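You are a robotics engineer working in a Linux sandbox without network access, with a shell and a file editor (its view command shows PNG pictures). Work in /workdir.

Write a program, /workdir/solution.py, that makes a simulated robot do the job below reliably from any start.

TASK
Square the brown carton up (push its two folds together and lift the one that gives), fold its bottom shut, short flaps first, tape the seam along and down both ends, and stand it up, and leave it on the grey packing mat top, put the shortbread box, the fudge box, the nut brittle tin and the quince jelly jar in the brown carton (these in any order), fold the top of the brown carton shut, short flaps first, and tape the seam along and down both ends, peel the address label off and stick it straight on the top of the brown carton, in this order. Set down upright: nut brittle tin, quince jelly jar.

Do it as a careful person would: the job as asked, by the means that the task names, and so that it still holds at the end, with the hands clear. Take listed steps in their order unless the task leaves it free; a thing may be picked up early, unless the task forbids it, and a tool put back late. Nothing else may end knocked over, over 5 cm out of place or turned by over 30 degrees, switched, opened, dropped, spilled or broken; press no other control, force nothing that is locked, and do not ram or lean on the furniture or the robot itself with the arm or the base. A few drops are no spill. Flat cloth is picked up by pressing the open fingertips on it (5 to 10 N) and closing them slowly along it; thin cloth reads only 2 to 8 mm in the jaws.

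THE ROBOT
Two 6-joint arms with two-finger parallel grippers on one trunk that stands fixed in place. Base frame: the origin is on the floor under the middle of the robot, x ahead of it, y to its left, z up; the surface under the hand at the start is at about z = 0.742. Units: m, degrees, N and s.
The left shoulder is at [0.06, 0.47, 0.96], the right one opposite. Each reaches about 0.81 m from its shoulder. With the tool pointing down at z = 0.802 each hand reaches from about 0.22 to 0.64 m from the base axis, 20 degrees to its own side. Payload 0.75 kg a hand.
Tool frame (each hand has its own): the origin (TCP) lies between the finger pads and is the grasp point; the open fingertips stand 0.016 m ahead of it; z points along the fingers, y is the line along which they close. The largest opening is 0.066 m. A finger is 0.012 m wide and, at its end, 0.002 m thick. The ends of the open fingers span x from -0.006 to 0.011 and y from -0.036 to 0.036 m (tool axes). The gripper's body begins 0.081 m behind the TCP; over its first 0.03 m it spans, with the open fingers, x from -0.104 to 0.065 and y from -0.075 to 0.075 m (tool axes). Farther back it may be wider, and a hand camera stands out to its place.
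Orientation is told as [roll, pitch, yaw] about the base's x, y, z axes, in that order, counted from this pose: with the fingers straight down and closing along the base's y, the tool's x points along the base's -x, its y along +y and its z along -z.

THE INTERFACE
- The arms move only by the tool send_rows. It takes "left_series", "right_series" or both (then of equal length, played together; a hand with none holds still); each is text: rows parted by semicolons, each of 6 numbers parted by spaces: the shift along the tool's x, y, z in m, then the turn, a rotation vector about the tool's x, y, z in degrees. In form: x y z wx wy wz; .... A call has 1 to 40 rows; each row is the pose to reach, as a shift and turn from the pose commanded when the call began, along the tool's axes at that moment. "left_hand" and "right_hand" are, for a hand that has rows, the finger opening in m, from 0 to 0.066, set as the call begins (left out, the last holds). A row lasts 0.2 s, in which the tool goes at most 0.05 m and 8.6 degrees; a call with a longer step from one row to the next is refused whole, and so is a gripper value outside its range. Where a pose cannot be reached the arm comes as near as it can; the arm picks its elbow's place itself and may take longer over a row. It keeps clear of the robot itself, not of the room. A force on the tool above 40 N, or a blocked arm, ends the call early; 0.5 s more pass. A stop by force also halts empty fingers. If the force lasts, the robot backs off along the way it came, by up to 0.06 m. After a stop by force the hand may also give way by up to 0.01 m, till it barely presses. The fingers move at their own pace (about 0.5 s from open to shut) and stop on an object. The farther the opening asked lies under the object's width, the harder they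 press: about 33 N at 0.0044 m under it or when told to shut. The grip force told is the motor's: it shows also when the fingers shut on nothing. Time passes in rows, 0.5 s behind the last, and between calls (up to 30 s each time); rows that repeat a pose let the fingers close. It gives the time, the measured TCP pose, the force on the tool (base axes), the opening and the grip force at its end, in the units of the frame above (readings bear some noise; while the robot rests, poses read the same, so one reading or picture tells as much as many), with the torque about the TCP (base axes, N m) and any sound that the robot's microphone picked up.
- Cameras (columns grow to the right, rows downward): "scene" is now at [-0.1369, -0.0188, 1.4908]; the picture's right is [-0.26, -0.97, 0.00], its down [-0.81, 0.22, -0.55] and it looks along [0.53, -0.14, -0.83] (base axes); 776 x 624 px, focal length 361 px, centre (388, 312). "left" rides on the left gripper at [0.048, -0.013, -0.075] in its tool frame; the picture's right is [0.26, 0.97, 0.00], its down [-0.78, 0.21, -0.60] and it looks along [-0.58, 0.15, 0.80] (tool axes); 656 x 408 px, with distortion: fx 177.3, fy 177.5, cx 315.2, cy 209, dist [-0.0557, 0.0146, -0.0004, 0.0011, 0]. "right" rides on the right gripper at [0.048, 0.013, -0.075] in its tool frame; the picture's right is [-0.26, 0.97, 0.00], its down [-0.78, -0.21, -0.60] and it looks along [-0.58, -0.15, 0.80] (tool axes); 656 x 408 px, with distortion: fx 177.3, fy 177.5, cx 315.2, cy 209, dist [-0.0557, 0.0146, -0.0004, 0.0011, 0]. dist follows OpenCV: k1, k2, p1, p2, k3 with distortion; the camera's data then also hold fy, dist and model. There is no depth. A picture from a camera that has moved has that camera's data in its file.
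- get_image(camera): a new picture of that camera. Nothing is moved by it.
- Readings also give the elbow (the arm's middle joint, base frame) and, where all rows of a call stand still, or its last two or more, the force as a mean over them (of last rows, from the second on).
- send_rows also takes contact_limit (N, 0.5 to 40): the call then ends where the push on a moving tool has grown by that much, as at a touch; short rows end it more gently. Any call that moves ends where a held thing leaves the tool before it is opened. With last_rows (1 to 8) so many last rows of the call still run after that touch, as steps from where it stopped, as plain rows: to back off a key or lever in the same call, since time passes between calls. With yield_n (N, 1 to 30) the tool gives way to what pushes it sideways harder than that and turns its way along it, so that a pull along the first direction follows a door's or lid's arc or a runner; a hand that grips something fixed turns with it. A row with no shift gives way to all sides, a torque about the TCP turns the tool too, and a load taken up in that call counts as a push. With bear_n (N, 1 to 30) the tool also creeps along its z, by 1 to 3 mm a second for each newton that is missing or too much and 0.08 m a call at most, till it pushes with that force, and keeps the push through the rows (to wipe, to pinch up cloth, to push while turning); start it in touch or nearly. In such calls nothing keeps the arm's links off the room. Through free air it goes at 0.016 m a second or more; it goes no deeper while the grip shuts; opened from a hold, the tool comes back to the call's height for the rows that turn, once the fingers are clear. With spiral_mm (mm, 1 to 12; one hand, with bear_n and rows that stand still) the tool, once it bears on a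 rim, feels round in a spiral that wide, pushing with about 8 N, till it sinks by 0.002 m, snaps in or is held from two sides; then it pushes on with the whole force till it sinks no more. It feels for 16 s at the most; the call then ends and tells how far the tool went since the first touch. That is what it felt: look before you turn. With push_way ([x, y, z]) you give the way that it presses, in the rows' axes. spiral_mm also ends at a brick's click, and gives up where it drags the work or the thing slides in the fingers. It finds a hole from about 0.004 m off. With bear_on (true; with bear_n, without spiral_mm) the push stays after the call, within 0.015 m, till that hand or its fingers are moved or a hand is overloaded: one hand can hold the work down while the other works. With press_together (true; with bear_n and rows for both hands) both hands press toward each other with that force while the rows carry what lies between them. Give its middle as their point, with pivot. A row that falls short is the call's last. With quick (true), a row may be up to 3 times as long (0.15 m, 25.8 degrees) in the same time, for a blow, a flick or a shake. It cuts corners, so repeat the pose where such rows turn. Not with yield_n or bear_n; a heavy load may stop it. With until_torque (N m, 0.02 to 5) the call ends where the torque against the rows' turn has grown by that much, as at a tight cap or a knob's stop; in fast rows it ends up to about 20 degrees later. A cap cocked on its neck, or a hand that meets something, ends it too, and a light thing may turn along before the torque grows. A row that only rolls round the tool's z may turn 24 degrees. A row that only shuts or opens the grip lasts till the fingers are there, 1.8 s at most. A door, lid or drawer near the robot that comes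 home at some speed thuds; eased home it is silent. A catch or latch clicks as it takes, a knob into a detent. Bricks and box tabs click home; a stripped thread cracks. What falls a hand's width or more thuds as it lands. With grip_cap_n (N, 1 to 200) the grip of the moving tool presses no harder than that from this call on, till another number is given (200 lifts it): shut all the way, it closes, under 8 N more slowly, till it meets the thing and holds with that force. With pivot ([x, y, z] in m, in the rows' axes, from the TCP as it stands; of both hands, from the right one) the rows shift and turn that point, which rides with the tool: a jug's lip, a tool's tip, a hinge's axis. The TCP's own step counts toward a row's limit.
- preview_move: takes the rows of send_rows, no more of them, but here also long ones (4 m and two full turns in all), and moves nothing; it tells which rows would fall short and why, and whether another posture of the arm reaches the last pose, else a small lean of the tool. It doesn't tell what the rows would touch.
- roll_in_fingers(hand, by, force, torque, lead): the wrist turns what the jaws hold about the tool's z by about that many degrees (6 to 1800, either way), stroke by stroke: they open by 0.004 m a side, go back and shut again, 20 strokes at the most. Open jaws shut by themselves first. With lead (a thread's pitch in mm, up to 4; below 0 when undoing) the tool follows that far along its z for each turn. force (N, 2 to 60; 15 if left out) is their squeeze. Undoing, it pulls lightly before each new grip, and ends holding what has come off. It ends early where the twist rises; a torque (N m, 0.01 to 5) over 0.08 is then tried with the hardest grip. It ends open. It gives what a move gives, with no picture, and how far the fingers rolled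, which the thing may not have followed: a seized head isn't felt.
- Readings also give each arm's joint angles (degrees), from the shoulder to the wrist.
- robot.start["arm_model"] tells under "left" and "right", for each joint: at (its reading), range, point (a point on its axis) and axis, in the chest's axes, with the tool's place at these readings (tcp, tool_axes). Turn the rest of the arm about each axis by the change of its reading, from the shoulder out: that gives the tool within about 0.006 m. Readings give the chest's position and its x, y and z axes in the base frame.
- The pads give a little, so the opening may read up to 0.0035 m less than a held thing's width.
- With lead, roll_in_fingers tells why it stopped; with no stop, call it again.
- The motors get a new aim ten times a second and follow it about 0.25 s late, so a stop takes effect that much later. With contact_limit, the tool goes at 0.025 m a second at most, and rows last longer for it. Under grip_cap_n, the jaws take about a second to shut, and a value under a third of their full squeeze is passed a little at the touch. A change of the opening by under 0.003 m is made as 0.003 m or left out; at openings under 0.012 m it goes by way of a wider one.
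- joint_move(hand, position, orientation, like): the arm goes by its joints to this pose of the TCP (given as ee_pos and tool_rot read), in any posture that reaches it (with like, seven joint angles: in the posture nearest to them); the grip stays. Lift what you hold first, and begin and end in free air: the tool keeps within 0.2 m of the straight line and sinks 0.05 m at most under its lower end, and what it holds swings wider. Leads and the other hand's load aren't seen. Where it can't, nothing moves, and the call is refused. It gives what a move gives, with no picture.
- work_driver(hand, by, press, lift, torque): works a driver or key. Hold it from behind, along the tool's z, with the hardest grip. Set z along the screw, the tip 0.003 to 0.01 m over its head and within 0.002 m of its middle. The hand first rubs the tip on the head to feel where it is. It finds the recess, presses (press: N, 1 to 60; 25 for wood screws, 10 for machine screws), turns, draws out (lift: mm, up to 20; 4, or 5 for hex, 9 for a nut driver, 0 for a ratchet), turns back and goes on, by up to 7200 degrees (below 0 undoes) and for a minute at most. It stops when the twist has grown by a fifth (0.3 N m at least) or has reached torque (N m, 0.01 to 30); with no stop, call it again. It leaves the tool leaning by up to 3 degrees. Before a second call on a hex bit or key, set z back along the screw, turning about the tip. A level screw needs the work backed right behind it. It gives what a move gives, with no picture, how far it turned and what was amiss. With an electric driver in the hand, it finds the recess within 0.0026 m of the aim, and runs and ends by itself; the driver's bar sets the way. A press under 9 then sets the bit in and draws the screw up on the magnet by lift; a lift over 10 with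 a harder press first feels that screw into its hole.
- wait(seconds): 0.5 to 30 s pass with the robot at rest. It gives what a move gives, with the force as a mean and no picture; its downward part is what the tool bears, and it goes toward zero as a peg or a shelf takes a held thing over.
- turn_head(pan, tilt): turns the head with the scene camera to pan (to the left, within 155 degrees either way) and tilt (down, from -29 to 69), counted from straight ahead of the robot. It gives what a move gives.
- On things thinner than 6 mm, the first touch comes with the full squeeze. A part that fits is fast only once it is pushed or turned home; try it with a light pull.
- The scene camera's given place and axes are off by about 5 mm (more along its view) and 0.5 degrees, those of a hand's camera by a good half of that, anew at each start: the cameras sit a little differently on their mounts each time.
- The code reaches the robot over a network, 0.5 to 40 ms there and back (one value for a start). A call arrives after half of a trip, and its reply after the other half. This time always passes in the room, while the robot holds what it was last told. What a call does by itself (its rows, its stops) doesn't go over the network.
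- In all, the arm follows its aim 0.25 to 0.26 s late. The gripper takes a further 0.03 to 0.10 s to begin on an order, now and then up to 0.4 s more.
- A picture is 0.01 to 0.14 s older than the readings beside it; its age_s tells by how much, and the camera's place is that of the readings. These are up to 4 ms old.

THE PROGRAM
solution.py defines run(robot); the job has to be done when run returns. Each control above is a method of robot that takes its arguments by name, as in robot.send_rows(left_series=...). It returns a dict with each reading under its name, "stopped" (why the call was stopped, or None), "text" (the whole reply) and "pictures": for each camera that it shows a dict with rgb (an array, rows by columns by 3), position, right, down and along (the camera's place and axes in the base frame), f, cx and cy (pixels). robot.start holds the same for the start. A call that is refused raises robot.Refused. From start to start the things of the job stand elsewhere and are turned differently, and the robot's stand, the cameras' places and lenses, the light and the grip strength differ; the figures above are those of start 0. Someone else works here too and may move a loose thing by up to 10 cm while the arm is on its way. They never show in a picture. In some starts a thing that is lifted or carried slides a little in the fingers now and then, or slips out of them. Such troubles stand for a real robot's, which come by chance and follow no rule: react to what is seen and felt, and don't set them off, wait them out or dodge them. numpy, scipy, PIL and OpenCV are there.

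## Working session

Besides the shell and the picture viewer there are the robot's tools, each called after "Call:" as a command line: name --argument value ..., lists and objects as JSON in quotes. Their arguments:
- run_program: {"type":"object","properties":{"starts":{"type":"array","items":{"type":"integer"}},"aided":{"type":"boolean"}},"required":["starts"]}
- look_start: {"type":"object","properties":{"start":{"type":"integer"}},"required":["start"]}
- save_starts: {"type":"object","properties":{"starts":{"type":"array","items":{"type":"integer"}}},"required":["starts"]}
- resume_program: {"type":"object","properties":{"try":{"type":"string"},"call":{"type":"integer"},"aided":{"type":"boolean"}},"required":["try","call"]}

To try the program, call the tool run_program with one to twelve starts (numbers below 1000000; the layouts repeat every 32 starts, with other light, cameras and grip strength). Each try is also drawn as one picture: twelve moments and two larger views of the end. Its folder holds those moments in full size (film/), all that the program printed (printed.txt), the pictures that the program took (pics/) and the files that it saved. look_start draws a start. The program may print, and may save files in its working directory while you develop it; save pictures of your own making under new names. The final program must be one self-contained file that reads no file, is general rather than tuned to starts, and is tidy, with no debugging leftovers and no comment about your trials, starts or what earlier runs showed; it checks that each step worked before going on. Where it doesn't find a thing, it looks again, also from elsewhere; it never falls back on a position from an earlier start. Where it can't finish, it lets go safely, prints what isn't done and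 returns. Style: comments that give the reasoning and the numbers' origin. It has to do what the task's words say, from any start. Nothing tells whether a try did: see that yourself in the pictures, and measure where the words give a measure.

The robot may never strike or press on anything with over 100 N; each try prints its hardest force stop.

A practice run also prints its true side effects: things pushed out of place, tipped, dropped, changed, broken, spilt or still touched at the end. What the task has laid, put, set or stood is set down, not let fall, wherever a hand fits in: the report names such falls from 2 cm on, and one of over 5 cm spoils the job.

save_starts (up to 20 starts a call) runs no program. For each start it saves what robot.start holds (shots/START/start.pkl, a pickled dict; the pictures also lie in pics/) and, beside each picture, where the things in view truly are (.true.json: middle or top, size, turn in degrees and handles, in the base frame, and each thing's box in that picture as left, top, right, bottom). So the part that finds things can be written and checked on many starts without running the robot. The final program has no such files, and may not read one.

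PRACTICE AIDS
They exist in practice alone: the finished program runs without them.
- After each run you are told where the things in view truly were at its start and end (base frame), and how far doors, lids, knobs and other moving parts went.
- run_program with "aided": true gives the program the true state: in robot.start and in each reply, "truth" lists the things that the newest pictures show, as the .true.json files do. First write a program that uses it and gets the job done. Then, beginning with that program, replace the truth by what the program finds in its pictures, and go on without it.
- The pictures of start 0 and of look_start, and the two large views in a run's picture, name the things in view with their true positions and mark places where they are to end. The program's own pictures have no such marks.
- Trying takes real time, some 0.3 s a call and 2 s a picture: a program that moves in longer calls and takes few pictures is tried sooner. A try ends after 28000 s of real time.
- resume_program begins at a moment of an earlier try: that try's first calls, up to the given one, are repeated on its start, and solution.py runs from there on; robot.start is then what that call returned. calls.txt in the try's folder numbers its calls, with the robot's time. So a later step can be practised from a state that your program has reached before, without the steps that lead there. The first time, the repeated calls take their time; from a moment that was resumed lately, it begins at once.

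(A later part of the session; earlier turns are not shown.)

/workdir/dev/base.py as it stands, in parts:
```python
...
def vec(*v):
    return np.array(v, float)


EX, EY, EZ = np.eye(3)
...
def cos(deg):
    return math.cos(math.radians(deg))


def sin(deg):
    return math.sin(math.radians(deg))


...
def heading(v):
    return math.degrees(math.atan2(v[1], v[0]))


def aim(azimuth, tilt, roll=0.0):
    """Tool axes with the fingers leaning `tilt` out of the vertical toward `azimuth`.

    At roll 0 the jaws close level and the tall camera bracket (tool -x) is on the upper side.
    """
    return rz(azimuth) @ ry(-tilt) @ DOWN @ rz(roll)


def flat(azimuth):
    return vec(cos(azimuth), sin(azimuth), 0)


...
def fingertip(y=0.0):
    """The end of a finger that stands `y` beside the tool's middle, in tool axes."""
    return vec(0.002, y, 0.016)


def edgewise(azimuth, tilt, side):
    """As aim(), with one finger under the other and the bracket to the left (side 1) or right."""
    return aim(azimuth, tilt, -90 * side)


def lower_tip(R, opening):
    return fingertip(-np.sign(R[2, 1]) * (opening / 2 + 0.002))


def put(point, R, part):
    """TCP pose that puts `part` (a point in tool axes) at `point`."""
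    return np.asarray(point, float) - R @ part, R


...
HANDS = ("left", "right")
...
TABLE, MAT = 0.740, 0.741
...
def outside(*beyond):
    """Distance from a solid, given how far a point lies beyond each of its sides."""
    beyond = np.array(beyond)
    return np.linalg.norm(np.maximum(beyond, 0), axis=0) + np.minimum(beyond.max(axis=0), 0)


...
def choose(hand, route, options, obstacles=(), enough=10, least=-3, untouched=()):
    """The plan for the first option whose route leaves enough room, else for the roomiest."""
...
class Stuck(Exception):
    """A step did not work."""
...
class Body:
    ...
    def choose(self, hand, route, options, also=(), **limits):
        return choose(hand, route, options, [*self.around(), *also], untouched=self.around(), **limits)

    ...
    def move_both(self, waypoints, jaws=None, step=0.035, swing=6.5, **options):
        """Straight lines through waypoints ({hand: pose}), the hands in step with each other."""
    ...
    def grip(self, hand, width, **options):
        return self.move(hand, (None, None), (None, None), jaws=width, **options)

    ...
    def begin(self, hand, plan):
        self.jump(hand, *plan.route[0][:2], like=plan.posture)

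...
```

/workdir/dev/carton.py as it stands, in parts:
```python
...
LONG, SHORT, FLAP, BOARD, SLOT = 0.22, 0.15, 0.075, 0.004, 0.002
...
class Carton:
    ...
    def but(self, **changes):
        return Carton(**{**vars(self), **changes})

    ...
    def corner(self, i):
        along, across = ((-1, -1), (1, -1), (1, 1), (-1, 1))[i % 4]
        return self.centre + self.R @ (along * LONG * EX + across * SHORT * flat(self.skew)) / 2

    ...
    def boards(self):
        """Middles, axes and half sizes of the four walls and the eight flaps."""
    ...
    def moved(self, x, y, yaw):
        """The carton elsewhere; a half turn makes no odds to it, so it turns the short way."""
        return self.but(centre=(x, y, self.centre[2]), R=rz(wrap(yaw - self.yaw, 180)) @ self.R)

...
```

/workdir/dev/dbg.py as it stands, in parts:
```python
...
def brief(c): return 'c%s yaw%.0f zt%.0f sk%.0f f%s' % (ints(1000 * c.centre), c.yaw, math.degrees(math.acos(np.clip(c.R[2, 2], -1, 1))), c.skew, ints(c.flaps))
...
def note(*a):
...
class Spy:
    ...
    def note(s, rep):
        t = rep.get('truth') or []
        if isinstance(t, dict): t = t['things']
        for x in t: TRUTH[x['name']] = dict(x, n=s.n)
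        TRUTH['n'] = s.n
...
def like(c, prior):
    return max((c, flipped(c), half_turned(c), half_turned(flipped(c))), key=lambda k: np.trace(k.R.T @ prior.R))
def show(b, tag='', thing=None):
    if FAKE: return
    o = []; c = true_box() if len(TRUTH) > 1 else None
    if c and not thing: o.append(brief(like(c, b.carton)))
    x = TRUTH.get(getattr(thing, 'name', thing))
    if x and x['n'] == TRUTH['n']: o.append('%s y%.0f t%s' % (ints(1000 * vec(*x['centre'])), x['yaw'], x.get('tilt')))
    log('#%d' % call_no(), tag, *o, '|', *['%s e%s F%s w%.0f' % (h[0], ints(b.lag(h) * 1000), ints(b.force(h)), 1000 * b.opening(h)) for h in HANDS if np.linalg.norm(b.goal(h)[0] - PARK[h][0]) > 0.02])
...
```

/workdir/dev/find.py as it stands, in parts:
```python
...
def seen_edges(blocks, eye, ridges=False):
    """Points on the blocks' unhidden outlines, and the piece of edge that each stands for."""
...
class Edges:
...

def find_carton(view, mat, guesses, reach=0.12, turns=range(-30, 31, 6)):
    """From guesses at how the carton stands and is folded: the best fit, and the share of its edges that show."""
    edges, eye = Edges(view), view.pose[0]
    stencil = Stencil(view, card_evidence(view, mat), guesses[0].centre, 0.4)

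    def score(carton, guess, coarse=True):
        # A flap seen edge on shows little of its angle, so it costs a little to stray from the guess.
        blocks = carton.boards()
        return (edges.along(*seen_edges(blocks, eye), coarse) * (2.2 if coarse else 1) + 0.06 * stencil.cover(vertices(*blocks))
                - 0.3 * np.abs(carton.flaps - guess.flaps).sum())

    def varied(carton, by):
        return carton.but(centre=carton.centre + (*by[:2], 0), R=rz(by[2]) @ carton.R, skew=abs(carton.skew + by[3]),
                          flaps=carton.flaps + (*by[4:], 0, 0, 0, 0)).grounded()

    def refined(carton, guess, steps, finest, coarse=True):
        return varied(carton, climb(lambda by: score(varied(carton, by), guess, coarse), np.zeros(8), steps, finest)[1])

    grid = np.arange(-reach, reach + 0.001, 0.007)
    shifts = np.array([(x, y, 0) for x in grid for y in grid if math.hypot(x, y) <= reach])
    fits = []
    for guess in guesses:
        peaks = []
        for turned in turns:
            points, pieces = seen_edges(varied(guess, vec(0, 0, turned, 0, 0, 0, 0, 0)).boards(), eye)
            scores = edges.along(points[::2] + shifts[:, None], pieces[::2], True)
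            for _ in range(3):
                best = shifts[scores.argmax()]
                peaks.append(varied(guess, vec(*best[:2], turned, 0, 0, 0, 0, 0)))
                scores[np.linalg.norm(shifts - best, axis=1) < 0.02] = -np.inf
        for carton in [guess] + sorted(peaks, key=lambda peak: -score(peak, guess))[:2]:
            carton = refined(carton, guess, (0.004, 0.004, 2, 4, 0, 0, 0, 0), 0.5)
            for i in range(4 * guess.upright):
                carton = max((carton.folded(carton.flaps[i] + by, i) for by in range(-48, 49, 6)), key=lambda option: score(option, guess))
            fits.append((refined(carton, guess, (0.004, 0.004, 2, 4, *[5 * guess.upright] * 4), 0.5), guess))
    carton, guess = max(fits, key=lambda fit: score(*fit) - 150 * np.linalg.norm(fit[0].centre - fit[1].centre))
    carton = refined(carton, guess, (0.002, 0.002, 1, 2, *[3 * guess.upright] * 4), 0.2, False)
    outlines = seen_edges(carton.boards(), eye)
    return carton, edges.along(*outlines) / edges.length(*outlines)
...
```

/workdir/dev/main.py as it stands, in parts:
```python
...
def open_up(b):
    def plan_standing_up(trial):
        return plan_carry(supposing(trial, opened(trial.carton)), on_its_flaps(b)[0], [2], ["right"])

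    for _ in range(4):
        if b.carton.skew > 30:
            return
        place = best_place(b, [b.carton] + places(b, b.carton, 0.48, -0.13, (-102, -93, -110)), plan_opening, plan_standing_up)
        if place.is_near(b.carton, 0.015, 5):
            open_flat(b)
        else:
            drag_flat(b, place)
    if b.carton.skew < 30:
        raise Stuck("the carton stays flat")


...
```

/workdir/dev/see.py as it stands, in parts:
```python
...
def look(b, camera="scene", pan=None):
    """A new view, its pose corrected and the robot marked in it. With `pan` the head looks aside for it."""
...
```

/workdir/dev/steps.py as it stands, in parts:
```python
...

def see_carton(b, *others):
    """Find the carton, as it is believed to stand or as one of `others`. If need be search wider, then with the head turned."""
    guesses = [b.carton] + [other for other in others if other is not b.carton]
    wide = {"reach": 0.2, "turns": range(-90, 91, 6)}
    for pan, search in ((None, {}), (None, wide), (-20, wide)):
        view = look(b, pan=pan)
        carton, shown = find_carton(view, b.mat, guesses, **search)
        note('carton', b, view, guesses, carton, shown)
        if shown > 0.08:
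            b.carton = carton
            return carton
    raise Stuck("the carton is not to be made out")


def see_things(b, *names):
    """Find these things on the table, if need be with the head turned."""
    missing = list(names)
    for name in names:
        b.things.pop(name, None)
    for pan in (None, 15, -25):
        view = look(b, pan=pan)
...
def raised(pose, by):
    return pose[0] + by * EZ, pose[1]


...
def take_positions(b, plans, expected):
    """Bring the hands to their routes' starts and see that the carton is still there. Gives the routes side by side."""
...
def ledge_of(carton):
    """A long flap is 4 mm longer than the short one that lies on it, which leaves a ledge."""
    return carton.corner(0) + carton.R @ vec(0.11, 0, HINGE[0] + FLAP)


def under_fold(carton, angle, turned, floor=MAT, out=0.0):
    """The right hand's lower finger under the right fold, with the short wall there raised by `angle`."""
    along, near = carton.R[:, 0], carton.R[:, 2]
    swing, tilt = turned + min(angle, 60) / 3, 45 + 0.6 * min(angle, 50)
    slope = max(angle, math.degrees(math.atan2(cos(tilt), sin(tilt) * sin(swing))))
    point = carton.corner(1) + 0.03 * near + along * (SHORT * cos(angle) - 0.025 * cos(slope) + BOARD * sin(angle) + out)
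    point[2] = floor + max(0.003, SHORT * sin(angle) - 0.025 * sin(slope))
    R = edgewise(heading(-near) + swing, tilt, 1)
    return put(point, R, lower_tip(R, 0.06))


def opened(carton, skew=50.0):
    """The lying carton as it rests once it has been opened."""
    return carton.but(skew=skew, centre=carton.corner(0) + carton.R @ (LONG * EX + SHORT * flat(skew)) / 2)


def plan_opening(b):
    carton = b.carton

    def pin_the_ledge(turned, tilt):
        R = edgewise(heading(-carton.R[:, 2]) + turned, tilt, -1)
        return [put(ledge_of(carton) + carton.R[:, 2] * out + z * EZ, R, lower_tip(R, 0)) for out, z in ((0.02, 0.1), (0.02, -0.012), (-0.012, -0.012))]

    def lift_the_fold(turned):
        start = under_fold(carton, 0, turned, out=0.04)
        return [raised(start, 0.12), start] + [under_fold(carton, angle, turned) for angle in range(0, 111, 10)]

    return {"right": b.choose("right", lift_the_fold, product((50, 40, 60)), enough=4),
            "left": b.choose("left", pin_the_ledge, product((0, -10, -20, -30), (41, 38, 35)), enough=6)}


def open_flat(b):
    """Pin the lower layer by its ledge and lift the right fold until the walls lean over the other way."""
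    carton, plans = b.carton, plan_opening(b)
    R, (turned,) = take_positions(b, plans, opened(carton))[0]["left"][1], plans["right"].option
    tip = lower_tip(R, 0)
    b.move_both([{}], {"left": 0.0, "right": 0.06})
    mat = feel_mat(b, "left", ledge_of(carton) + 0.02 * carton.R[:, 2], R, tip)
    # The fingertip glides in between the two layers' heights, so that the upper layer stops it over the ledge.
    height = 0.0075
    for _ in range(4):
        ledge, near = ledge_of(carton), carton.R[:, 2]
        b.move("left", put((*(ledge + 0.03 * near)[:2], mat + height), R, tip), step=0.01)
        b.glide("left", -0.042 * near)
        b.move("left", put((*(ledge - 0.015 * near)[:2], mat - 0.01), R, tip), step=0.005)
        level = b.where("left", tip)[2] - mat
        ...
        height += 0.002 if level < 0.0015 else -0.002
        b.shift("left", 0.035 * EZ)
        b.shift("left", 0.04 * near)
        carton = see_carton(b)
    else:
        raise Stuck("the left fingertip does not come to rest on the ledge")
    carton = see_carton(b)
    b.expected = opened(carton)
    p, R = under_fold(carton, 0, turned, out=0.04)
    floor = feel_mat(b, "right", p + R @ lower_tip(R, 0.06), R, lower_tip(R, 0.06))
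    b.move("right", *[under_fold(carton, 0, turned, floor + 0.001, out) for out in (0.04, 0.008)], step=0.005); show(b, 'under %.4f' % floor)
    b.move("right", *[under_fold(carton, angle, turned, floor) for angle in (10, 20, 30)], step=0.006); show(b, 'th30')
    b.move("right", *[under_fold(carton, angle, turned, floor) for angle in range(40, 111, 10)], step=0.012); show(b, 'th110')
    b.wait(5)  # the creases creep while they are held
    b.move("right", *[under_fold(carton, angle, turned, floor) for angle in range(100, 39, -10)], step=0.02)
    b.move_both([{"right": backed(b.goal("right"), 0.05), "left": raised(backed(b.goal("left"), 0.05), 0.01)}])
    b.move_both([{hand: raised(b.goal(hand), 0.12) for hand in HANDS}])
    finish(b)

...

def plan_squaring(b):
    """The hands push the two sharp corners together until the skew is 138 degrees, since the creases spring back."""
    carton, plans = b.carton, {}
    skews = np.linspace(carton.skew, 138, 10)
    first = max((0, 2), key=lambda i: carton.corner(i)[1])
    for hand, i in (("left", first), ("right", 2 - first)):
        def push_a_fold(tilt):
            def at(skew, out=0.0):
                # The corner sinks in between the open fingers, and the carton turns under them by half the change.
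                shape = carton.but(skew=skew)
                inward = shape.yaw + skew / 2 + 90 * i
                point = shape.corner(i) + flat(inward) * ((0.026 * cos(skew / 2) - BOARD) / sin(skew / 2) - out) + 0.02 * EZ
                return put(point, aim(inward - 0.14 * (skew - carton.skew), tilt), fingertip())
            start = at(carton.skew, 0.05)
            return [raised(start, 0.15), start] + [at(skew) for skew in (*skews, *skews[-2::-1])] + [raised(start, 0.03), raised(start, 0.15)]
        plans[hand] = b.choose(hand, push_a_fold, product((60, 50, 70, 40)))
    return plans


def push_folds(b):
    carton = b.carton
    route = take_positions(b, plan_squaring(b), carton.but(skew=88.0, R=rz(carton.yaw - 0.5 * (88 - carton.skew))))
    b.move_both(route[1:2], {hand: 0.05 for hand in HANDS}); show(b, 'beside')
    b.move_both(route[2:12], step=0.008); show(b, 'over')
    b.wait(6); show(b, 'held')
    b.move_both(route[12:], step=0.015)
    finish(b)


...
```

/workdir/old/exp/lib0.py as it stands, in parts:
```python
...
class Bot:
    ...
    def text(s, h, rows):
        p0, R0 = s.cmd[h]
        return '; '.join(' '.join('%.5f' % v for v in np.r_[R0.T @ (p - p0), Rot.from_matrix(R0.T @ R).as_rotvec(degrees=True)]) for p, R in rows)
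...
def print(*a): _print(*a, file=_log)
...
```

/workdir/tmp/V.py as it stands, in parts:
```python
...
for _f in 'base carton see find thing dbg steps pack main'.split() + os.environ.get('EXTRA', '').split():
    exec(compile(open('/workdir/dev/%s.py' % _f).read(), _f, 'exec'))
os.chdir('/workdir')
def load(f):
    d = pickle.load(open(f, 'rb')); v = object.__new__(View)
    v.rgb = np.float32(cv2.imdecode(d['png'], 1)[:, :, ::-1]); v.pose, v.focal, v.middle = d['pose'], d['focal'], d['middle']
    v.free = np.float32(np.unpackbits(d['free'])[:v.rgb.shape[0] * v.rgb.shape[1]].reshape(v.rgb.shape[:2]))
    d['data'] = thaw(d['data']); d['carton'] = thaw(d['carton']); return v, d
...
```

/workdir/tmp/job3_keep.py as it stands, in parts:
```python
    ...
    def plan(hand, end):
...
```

View /workdir/tmp/m.png

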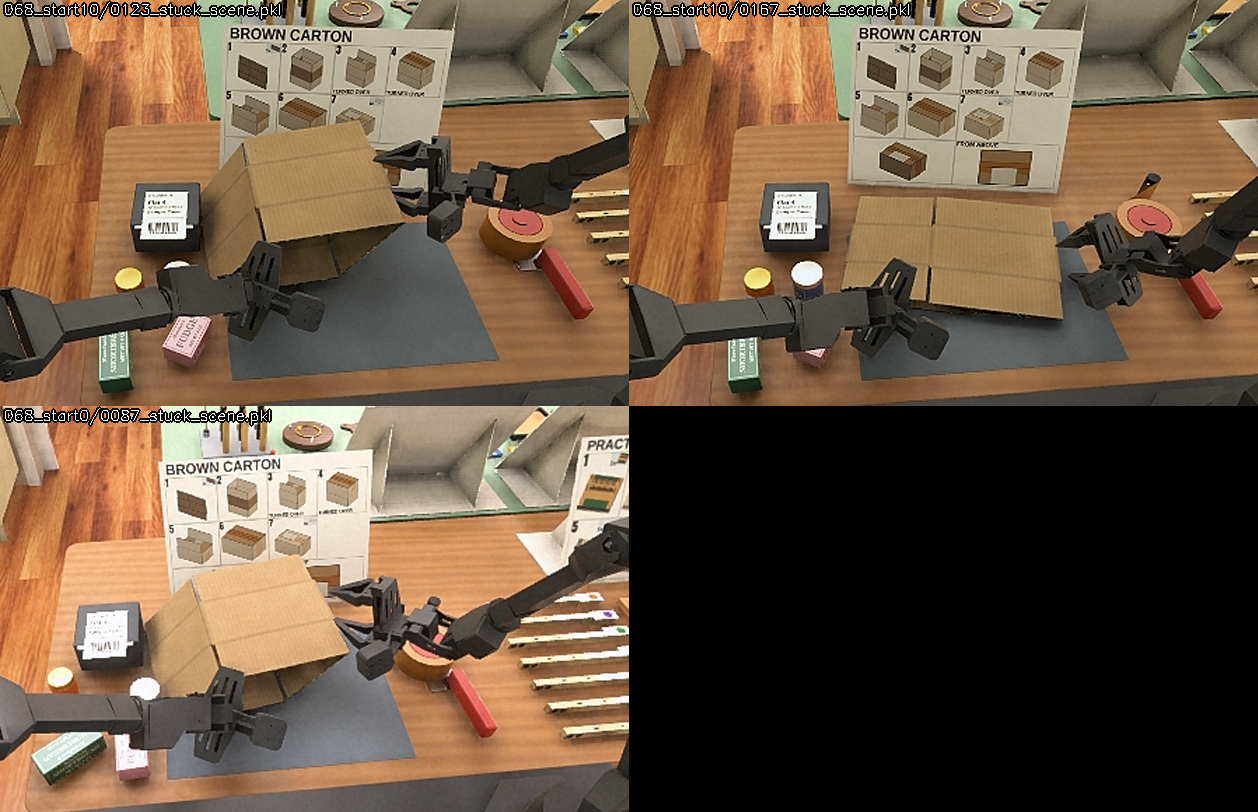

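```bash
cd /workdir && cat > tmp/ed.py <<'E'
def ed(f, *pairs):
    p = '/workdir/dev/%s.py' % f; s = open(p).read()
    for a, c in zip(pairs[::2], pairs[1::2]):
        assert s.count(a) == 1, (f, s.count(a), a[:80]); s = s.replace(a, c)
    open(p, 'w').write(s)
def redef(f, name, text):
    """replace the top-level def `name`"""
    import re
    p = '/workdir/dev/%s.py' % f; s = open(p).read()
    m = re.search(r'^def %s\(.*?(?=^\n\n\S|\Z)' % name, s, re.S | re.M); assert m, name
    open(p, 'w').write(s[:m.start()] + text.strip('\n') + '\n' + s[m.end():])
E
cat > tmp/p.py <<'E'
from ed import *
redef('steps', 'see_carton', '''
def see_carton(b, *others):
    """Find the carton, as it is believed to stand or as one of `others`. If need be search wider, then with the head turned.

    Of a true fit about a quarter of the edges show, of a false one an eighth.
    """
    guesses, fits = [b.carton] + [other for other in others if other is not b.carton], []
    wide = {"reach": 0.2, "turns": range(-90, 91, 6)}
    for pan, search in ((None, {}), (None, wide), (-20, wide)):
        view = look(b, pan=pan)
        fits.append(find_carton(view, b.mat, guesses, **search))
        note('carton', b, view, guesses, *fits[-1])
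        if fits[-1][1] > 0.17:
            break
    carton, shown = max(fits, key=lambda fit: fit[1])
    if shown < 0.1:
        raise Stuck("the carton is not to be made out")
    b.carton = carton
    return carton
''')
ed('find', '''        for turned in turns:
            points, pieces = seen_edges(varied(guess, vec(0, 0, turned, 0, 0, 0, 0, 0)).boards(), eye)
''', '''        # Until an end is shut, the walls may lean otherwise than guessed.
        for turned, skewed in product(turns, (0, -14, 14) if guess.flaps[[0, 4]].max() < 60 and guess.skew > 20 else [0]):
            points, pieces = seen_edges(varied(guess, vec(0, 0, turned, skewed, 0, 0, 0, 0)).boards(), eye)
''', 'vec(*best[:2], turned, 0, 0, 0, 0, 0)))', 'vec(*best[:2], turned, skewed, 0, 0, 0, 0)))',
'key=lambda peak: -score(peak, guess))[:2]', 'key=lambda peak: -score(peak, guess))[:3]')
ed('steps', '''    point = carton.corner(1) + 0.03 * near + along * (SHORT * cos(angle) - 0.025 * cos(slope) + BOARD * sin(angle) + out)
''', '''    out += np.interp(angle, (0, 40), (0.012, 0))  # at first the fold lies on the very tip, and it slides up the finger as it rises
    point = carton.corner(1) + 0.03 * near + along * (SHORT * cos(angle) - 0.025 * cos(slope) + BOARD * sin(angle) + out)
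''')
redef('steps', 'plan_opening', '''
def plan_lifting(b, carton):
    def lift_the_fold(turned):
        start = under_fold(carton, 0, turned, out=0.025)
        return [raised(start, 0.12), start] + [under_fold(carton, angle, turned) for angle in range(0, 111, 10)]
    return b.choose("right", lift_the_fold, product((55, 62, 48, 40)), enough=8)


def plan_opening(b):
    carton, near = b.carton, b.carton.R[:, 2]

    def rising_flaps(points):
        return outside((ledge_of(carton) - points) @ -near + 0.002, points[:, 2] - MAT - SHORT - 0.01)

    def pin_the_ledge(turned, tilt):
        R = edgewise(heading(-near) + turned, tilt, -1)
        return [put(ledge_of(carton) + near * out + z * EZ, R, lower_tip(R, 0)) for out, z in ((0.02, 0.1), (0.02, -0.002), (0, -0.002))]

    # Finding the ledge pushes the carton a centimetre away and turns it by 4 degrees.
    pushed = carton.moved(*(carton.centre - 0.012 * near + 0.004 * carton.R[:, 0])[:2], carton.yaw - 4)
    return {"right": plan_lifting(b, pushed),
            "left": b.choose("left", pin_the_ledge, product((0, -10, -20, -30), (45, 48, 42)), [rising_flaps], enough=7)}
''')
ed('steps', '''    R, (turned,) = take_positions(b, plans, opened(carton))[0]["left"][1], plans["right"].option
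    tip = lower_tip(R, 0)
    b.move_both([{}], {"left": 0.0, "right": 0.06})
''', '''    R = take_positions(b, {"left": plans["left"]}, opened(carton))[0]["left"][1]
    tip = lower_tip(R, 0)
    b.grip("left", 0.0)
''', '''    p, R = under_fold(carton, 0, turned, out=0.04)
''', '''    plan = plan_lifting(b, carton)
    (turned,), (p, R) = plan.option, plan.route[1]
    b.begin("right", plan)
    b.grip("right", 0.06)
''', 'for out in (0.04, 0.008)]', 'for out in (0.025, 0)]')
redef('steps', 'plan_squaring', '''
def cage(skew):
    """How far the jaws may be open round a corner this sharp: any wider, and pushing it in between them would close it."""
    return float(np.interp(skew, (35, 45, 55, 65, 75), (0.013, 0.017, 0.023, 0.032, 0.05)))


def plan_squaring(b):
    """The hands push the two sharp corners together until the skew is 138 degrees, since the creases spring back."""
    carton, plans = b.carton, {}
    skews = np.linspace(carton.skew, 138, 10)
    first = max((0, 2), key=lambda i: carton.corner(i)[1])
    for hand, i in (("left", first), ("right", 2 - first)):
        def push_a_fold(tilt):
            def at(skew, out=0.0):
                # The corner sinks in between the fingers, and the carton turns under them by half the change.
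                shape = carton.but(skew=skew)
                inward = shape.yaw + skew / 2 + 90 * i
                depth = (cage(max(carton.skew, skew - 10)) / 2 * cos(skew / 2) - BOARD) / sin(skew / 2)
                return put(shape.corner(i) + flat(inward) * (depth - out) + 0.02 * EZ, aim(inward - 0.14 * (skew - carton.skew), tilt), fingertip())
            start = at(carton.skew, 0.03)
            return [raised(start, 0.15), start] + [at(skew) for skew in (*skews, *skews[-2::-1])] + [raised(start, 0.03), raised(start, 0.15)]
        plans[hand] = b.choose(hand, push_a_fold, product((60, 50, 70, 40)))
    return plans
''')
ed('steps', '''    b.move_both(route[1:2], {hand: 0.05 for hand in HANDS}); show(b, 'beside')
    b.move_both(route[2:12], step=0.008); show(b, 'over')
''', '''    b.move_both(route[1:3], {hand: 0.05 for hand in HANDS}, step=0.02); show(b, 'beside')
    for waypoint, skew in zip(route[2:12], np.linspace(carton.skew, 138, 10)):
        b.move_both([waypoint] * 2, {hand: cage(max(carton.skew, skew - 10)) for hand in HANDS}, step=0.006); show(b, 'at %.0f' % skew)
''')
ed('main', '(-102, -93, -110)), plan_opening', '(-102, -110, -93, -118)), plan_opening')
E
cd tmp && python3 p.py && cd .. && ./mk && cat > tmp/t.py <<'E'
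exec(open('/workdir/tmp/V.py').read().split("if __name__")[0])
for f in sorted(glob.glob('runs/068_start14/views/01[245][18]_carton.pkl')) + sorted(glob.glob('runs/068_start14/views/0155_carton.pkl')):
    v, d = load(f); g, c, shown, t = d['data']
    for kw in {}, {"reach": 0.2, "turns": range(-90, 91, 6)}:
        t0 = time.time(); c2, s = find_carton(v, d['mat'], g, **kw); print(f[-18:], brief(c2), '%.2f' % s, '| true', brief(like(t, c2)), '%.1f s' % (time.time() - t0))
E
python3 tmp/t.py; ./fk 0 1 2 3 8 10 14 15 24 29 30
```

```text
ws/0128_carton.pkl c[468 -148 867] yaw-95 zt0 sk75 f[0 4 2 1 0 0 0 0] 0.27 | true c[464 -148 868] yaw-96 zt0 sk75 f[0 0 1 0 3 0 0 0] 4.0 s
ws/0128_carton.pkl c[468 -148 867] yaw-96 zt0 sk75 f[-1 -0 2 1 0 0 0 0] 0.28 | true c[464 -148 868] yaw-96 zt0 sk75 f[0 0 1 0 3 0 0 0] 12.4 s
ws/0141_carton.pkl c[476 -145 867] yaw-95 zt0 sk92 f[2 33 49 -0 0 0 0 0] 0.13 | true c[447 -105 868] yaw-27 zt0 sk46 f[-1 1 -1 1 3 0 0 0] 3.6 s
ws/0141_carton.pkl c[439 -82 867] yaw-26 zt0 sk68 f[0 -1 34 3 0 0 0 0] 0.13 | true c[447 -105 868] yaw-27 zt0 sk46 f[-1 1 -1 1 3 0 0 0] 11.8 s
ws/0155_carton.pkl c[454 -164 867] yaw-83 zt0 sk78 f[-39 81 51 48 0 0 0 0] 0.10 | true c[434 -130 868] yaw-24 zt0 sk45 f[-1 1 -0 1 3 0 -1 0] 3.4 s
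ws/0155_carton.pkl c[481 -124 867] yaw175 zt0 sk116 f[-0 103 48 82 0 0 0 0] 0.15 | true c[434 -130 868] yaw156 zt0 sk45 f[-0 1 -1 1 -1 0 3 0] 11.8 s
0: fake 0 ok: calls 466 time 807  | mv 7 carry 7 drag 1 low:  
1: fake 1 ok: calls 478 time 819  | mv 9 carry 7 drag 0 low:  
2: fake 2 ok: calls 472 time 811  | mv 8 carry 7 drag 1 low:  
3: fake 3 ok: calls 465 time 796  | mv 8 carry 7 drag 1 low:  
8: fake 8 ok: calls 459 time 794  | mv 7 carry 7 drag 1 low:  
10: fake 10 ok: calls 446 time 784  | mv 6 carry 8 drag 1 low:  
14: fake 14 ok: calls 477 time 824  | mv 8 carry 7 drag 1 low:  
15: fake 15 ok: calls 448 time 783  | mv 6 carry 8 drag 1 low:  
24: Could not open its top: there is no place from which to go on with the carton. fake 24 ok: calls 206 time 361  | mv 0 carry 4 drag 1 low:  
29: Could not shut and tape the bottom: there is no place from which to go on with the carton. fake 29 ok: calls 98 time 160  | mv 1 carry 2 drag 1 low:  
30: fake 30 ok: calls 439 time 766  | mv 6 carry 7 drag 1 low:  
```

```bash
cd /workdir && cat > tmp/p.py <<'E'
from ed import *
ed('find', 'reach=0.12, turns=range(-30, 31, 6)):', 'reach=0.1, turns=range(-30, 31, 6), skews=(0, -14, 14)):',
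'''        for turned, skewed in product(turns, (0, -14, 14) if guess.flaps[[0, 4]].max() < 60 and guess.skew > 20 else [0]):
''', '''        loose = guess.flaps[[0, 4]].max() < 60
        for turned, skewed in product(turns, [by for by in skews if by == 0 or loose and 15 < guess.skew + by < 110]):
''')
ed('steps', '''wide = {"reach": 0.2, "turns": range(-90, 91, 6)}''', '''wide = {"reach": 0.17, "turns": range(-90, 91, 7), "skews": range(-60, 61, 15)}''')
E
cd tmp && python3 p.py && cd .. && sed -i 's/{"reach": 0.2, "turns": range(-90, 91, 6)}/{"reach": 0.17, "turns": range(-90, 91, 7), "skews": range(-60, 61, 15)}/' tmp/t.py && python3 tmp/t.py; ./mk 7
```

```text
ws/0128_carton.pkl c[468 -148 867] yaw-96 zt0 sk75 f[-1 -0 2 1 0 0 0 0] 0.28 | true c[464 -148 868] yaw-96 zt0 sk75 f[0 0 1 0 3 0 0 0] 3.3 s
ws/0128_carton.pkl c[468 -148 867] yaw-96 zt0 sk76 f[0 0 1 1 0 0 0 0] 0.28 | true c[464 -148 868] yaw-96 zt0 sk75 f[0 0 1 0 3 0 0 0] 13.9 s
ws/0141_carton.pkl c[438 -141 867] yaw-81 zt0 sk78 f[23 82 46 80 0 0 0 0] 0.12 | true c[447 -105 868] yaw-27 zt0 sk46 f[-1 1 -1 1 3 0 0 0] 3.2 s
ws/0141_carton.pkl c[451 -106 867] yaw-26 zt0 sk45 f[-1 2 1 1 0 0 0 0] 0.23 | true c[447 -105 868] yaw-27 zt0 sk46 f[-1 1 -1 1 3 0 0 0] 12.7 s
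ws/0155_carton.pkl c[443 -161 867] yaw-83 zt0 sk78 f[-3 43 47 -0 0 0 0 0] 0.10 | true c[434 -130 868] yaw-24 zt0 sk45 f[-1 1 -0 1 3 0 -1 0] 3.1 s
ws/0155_carton.pkl c[439 -126 867] yaw-25 zt0 sk47 f[-7 2 37 0 0 0 0 0] 0.18 | true c[434 -130 868] yaw-24 zt0 sk45 f[-1 1 -0 1 3 0 -1 0] 12.0 s
```

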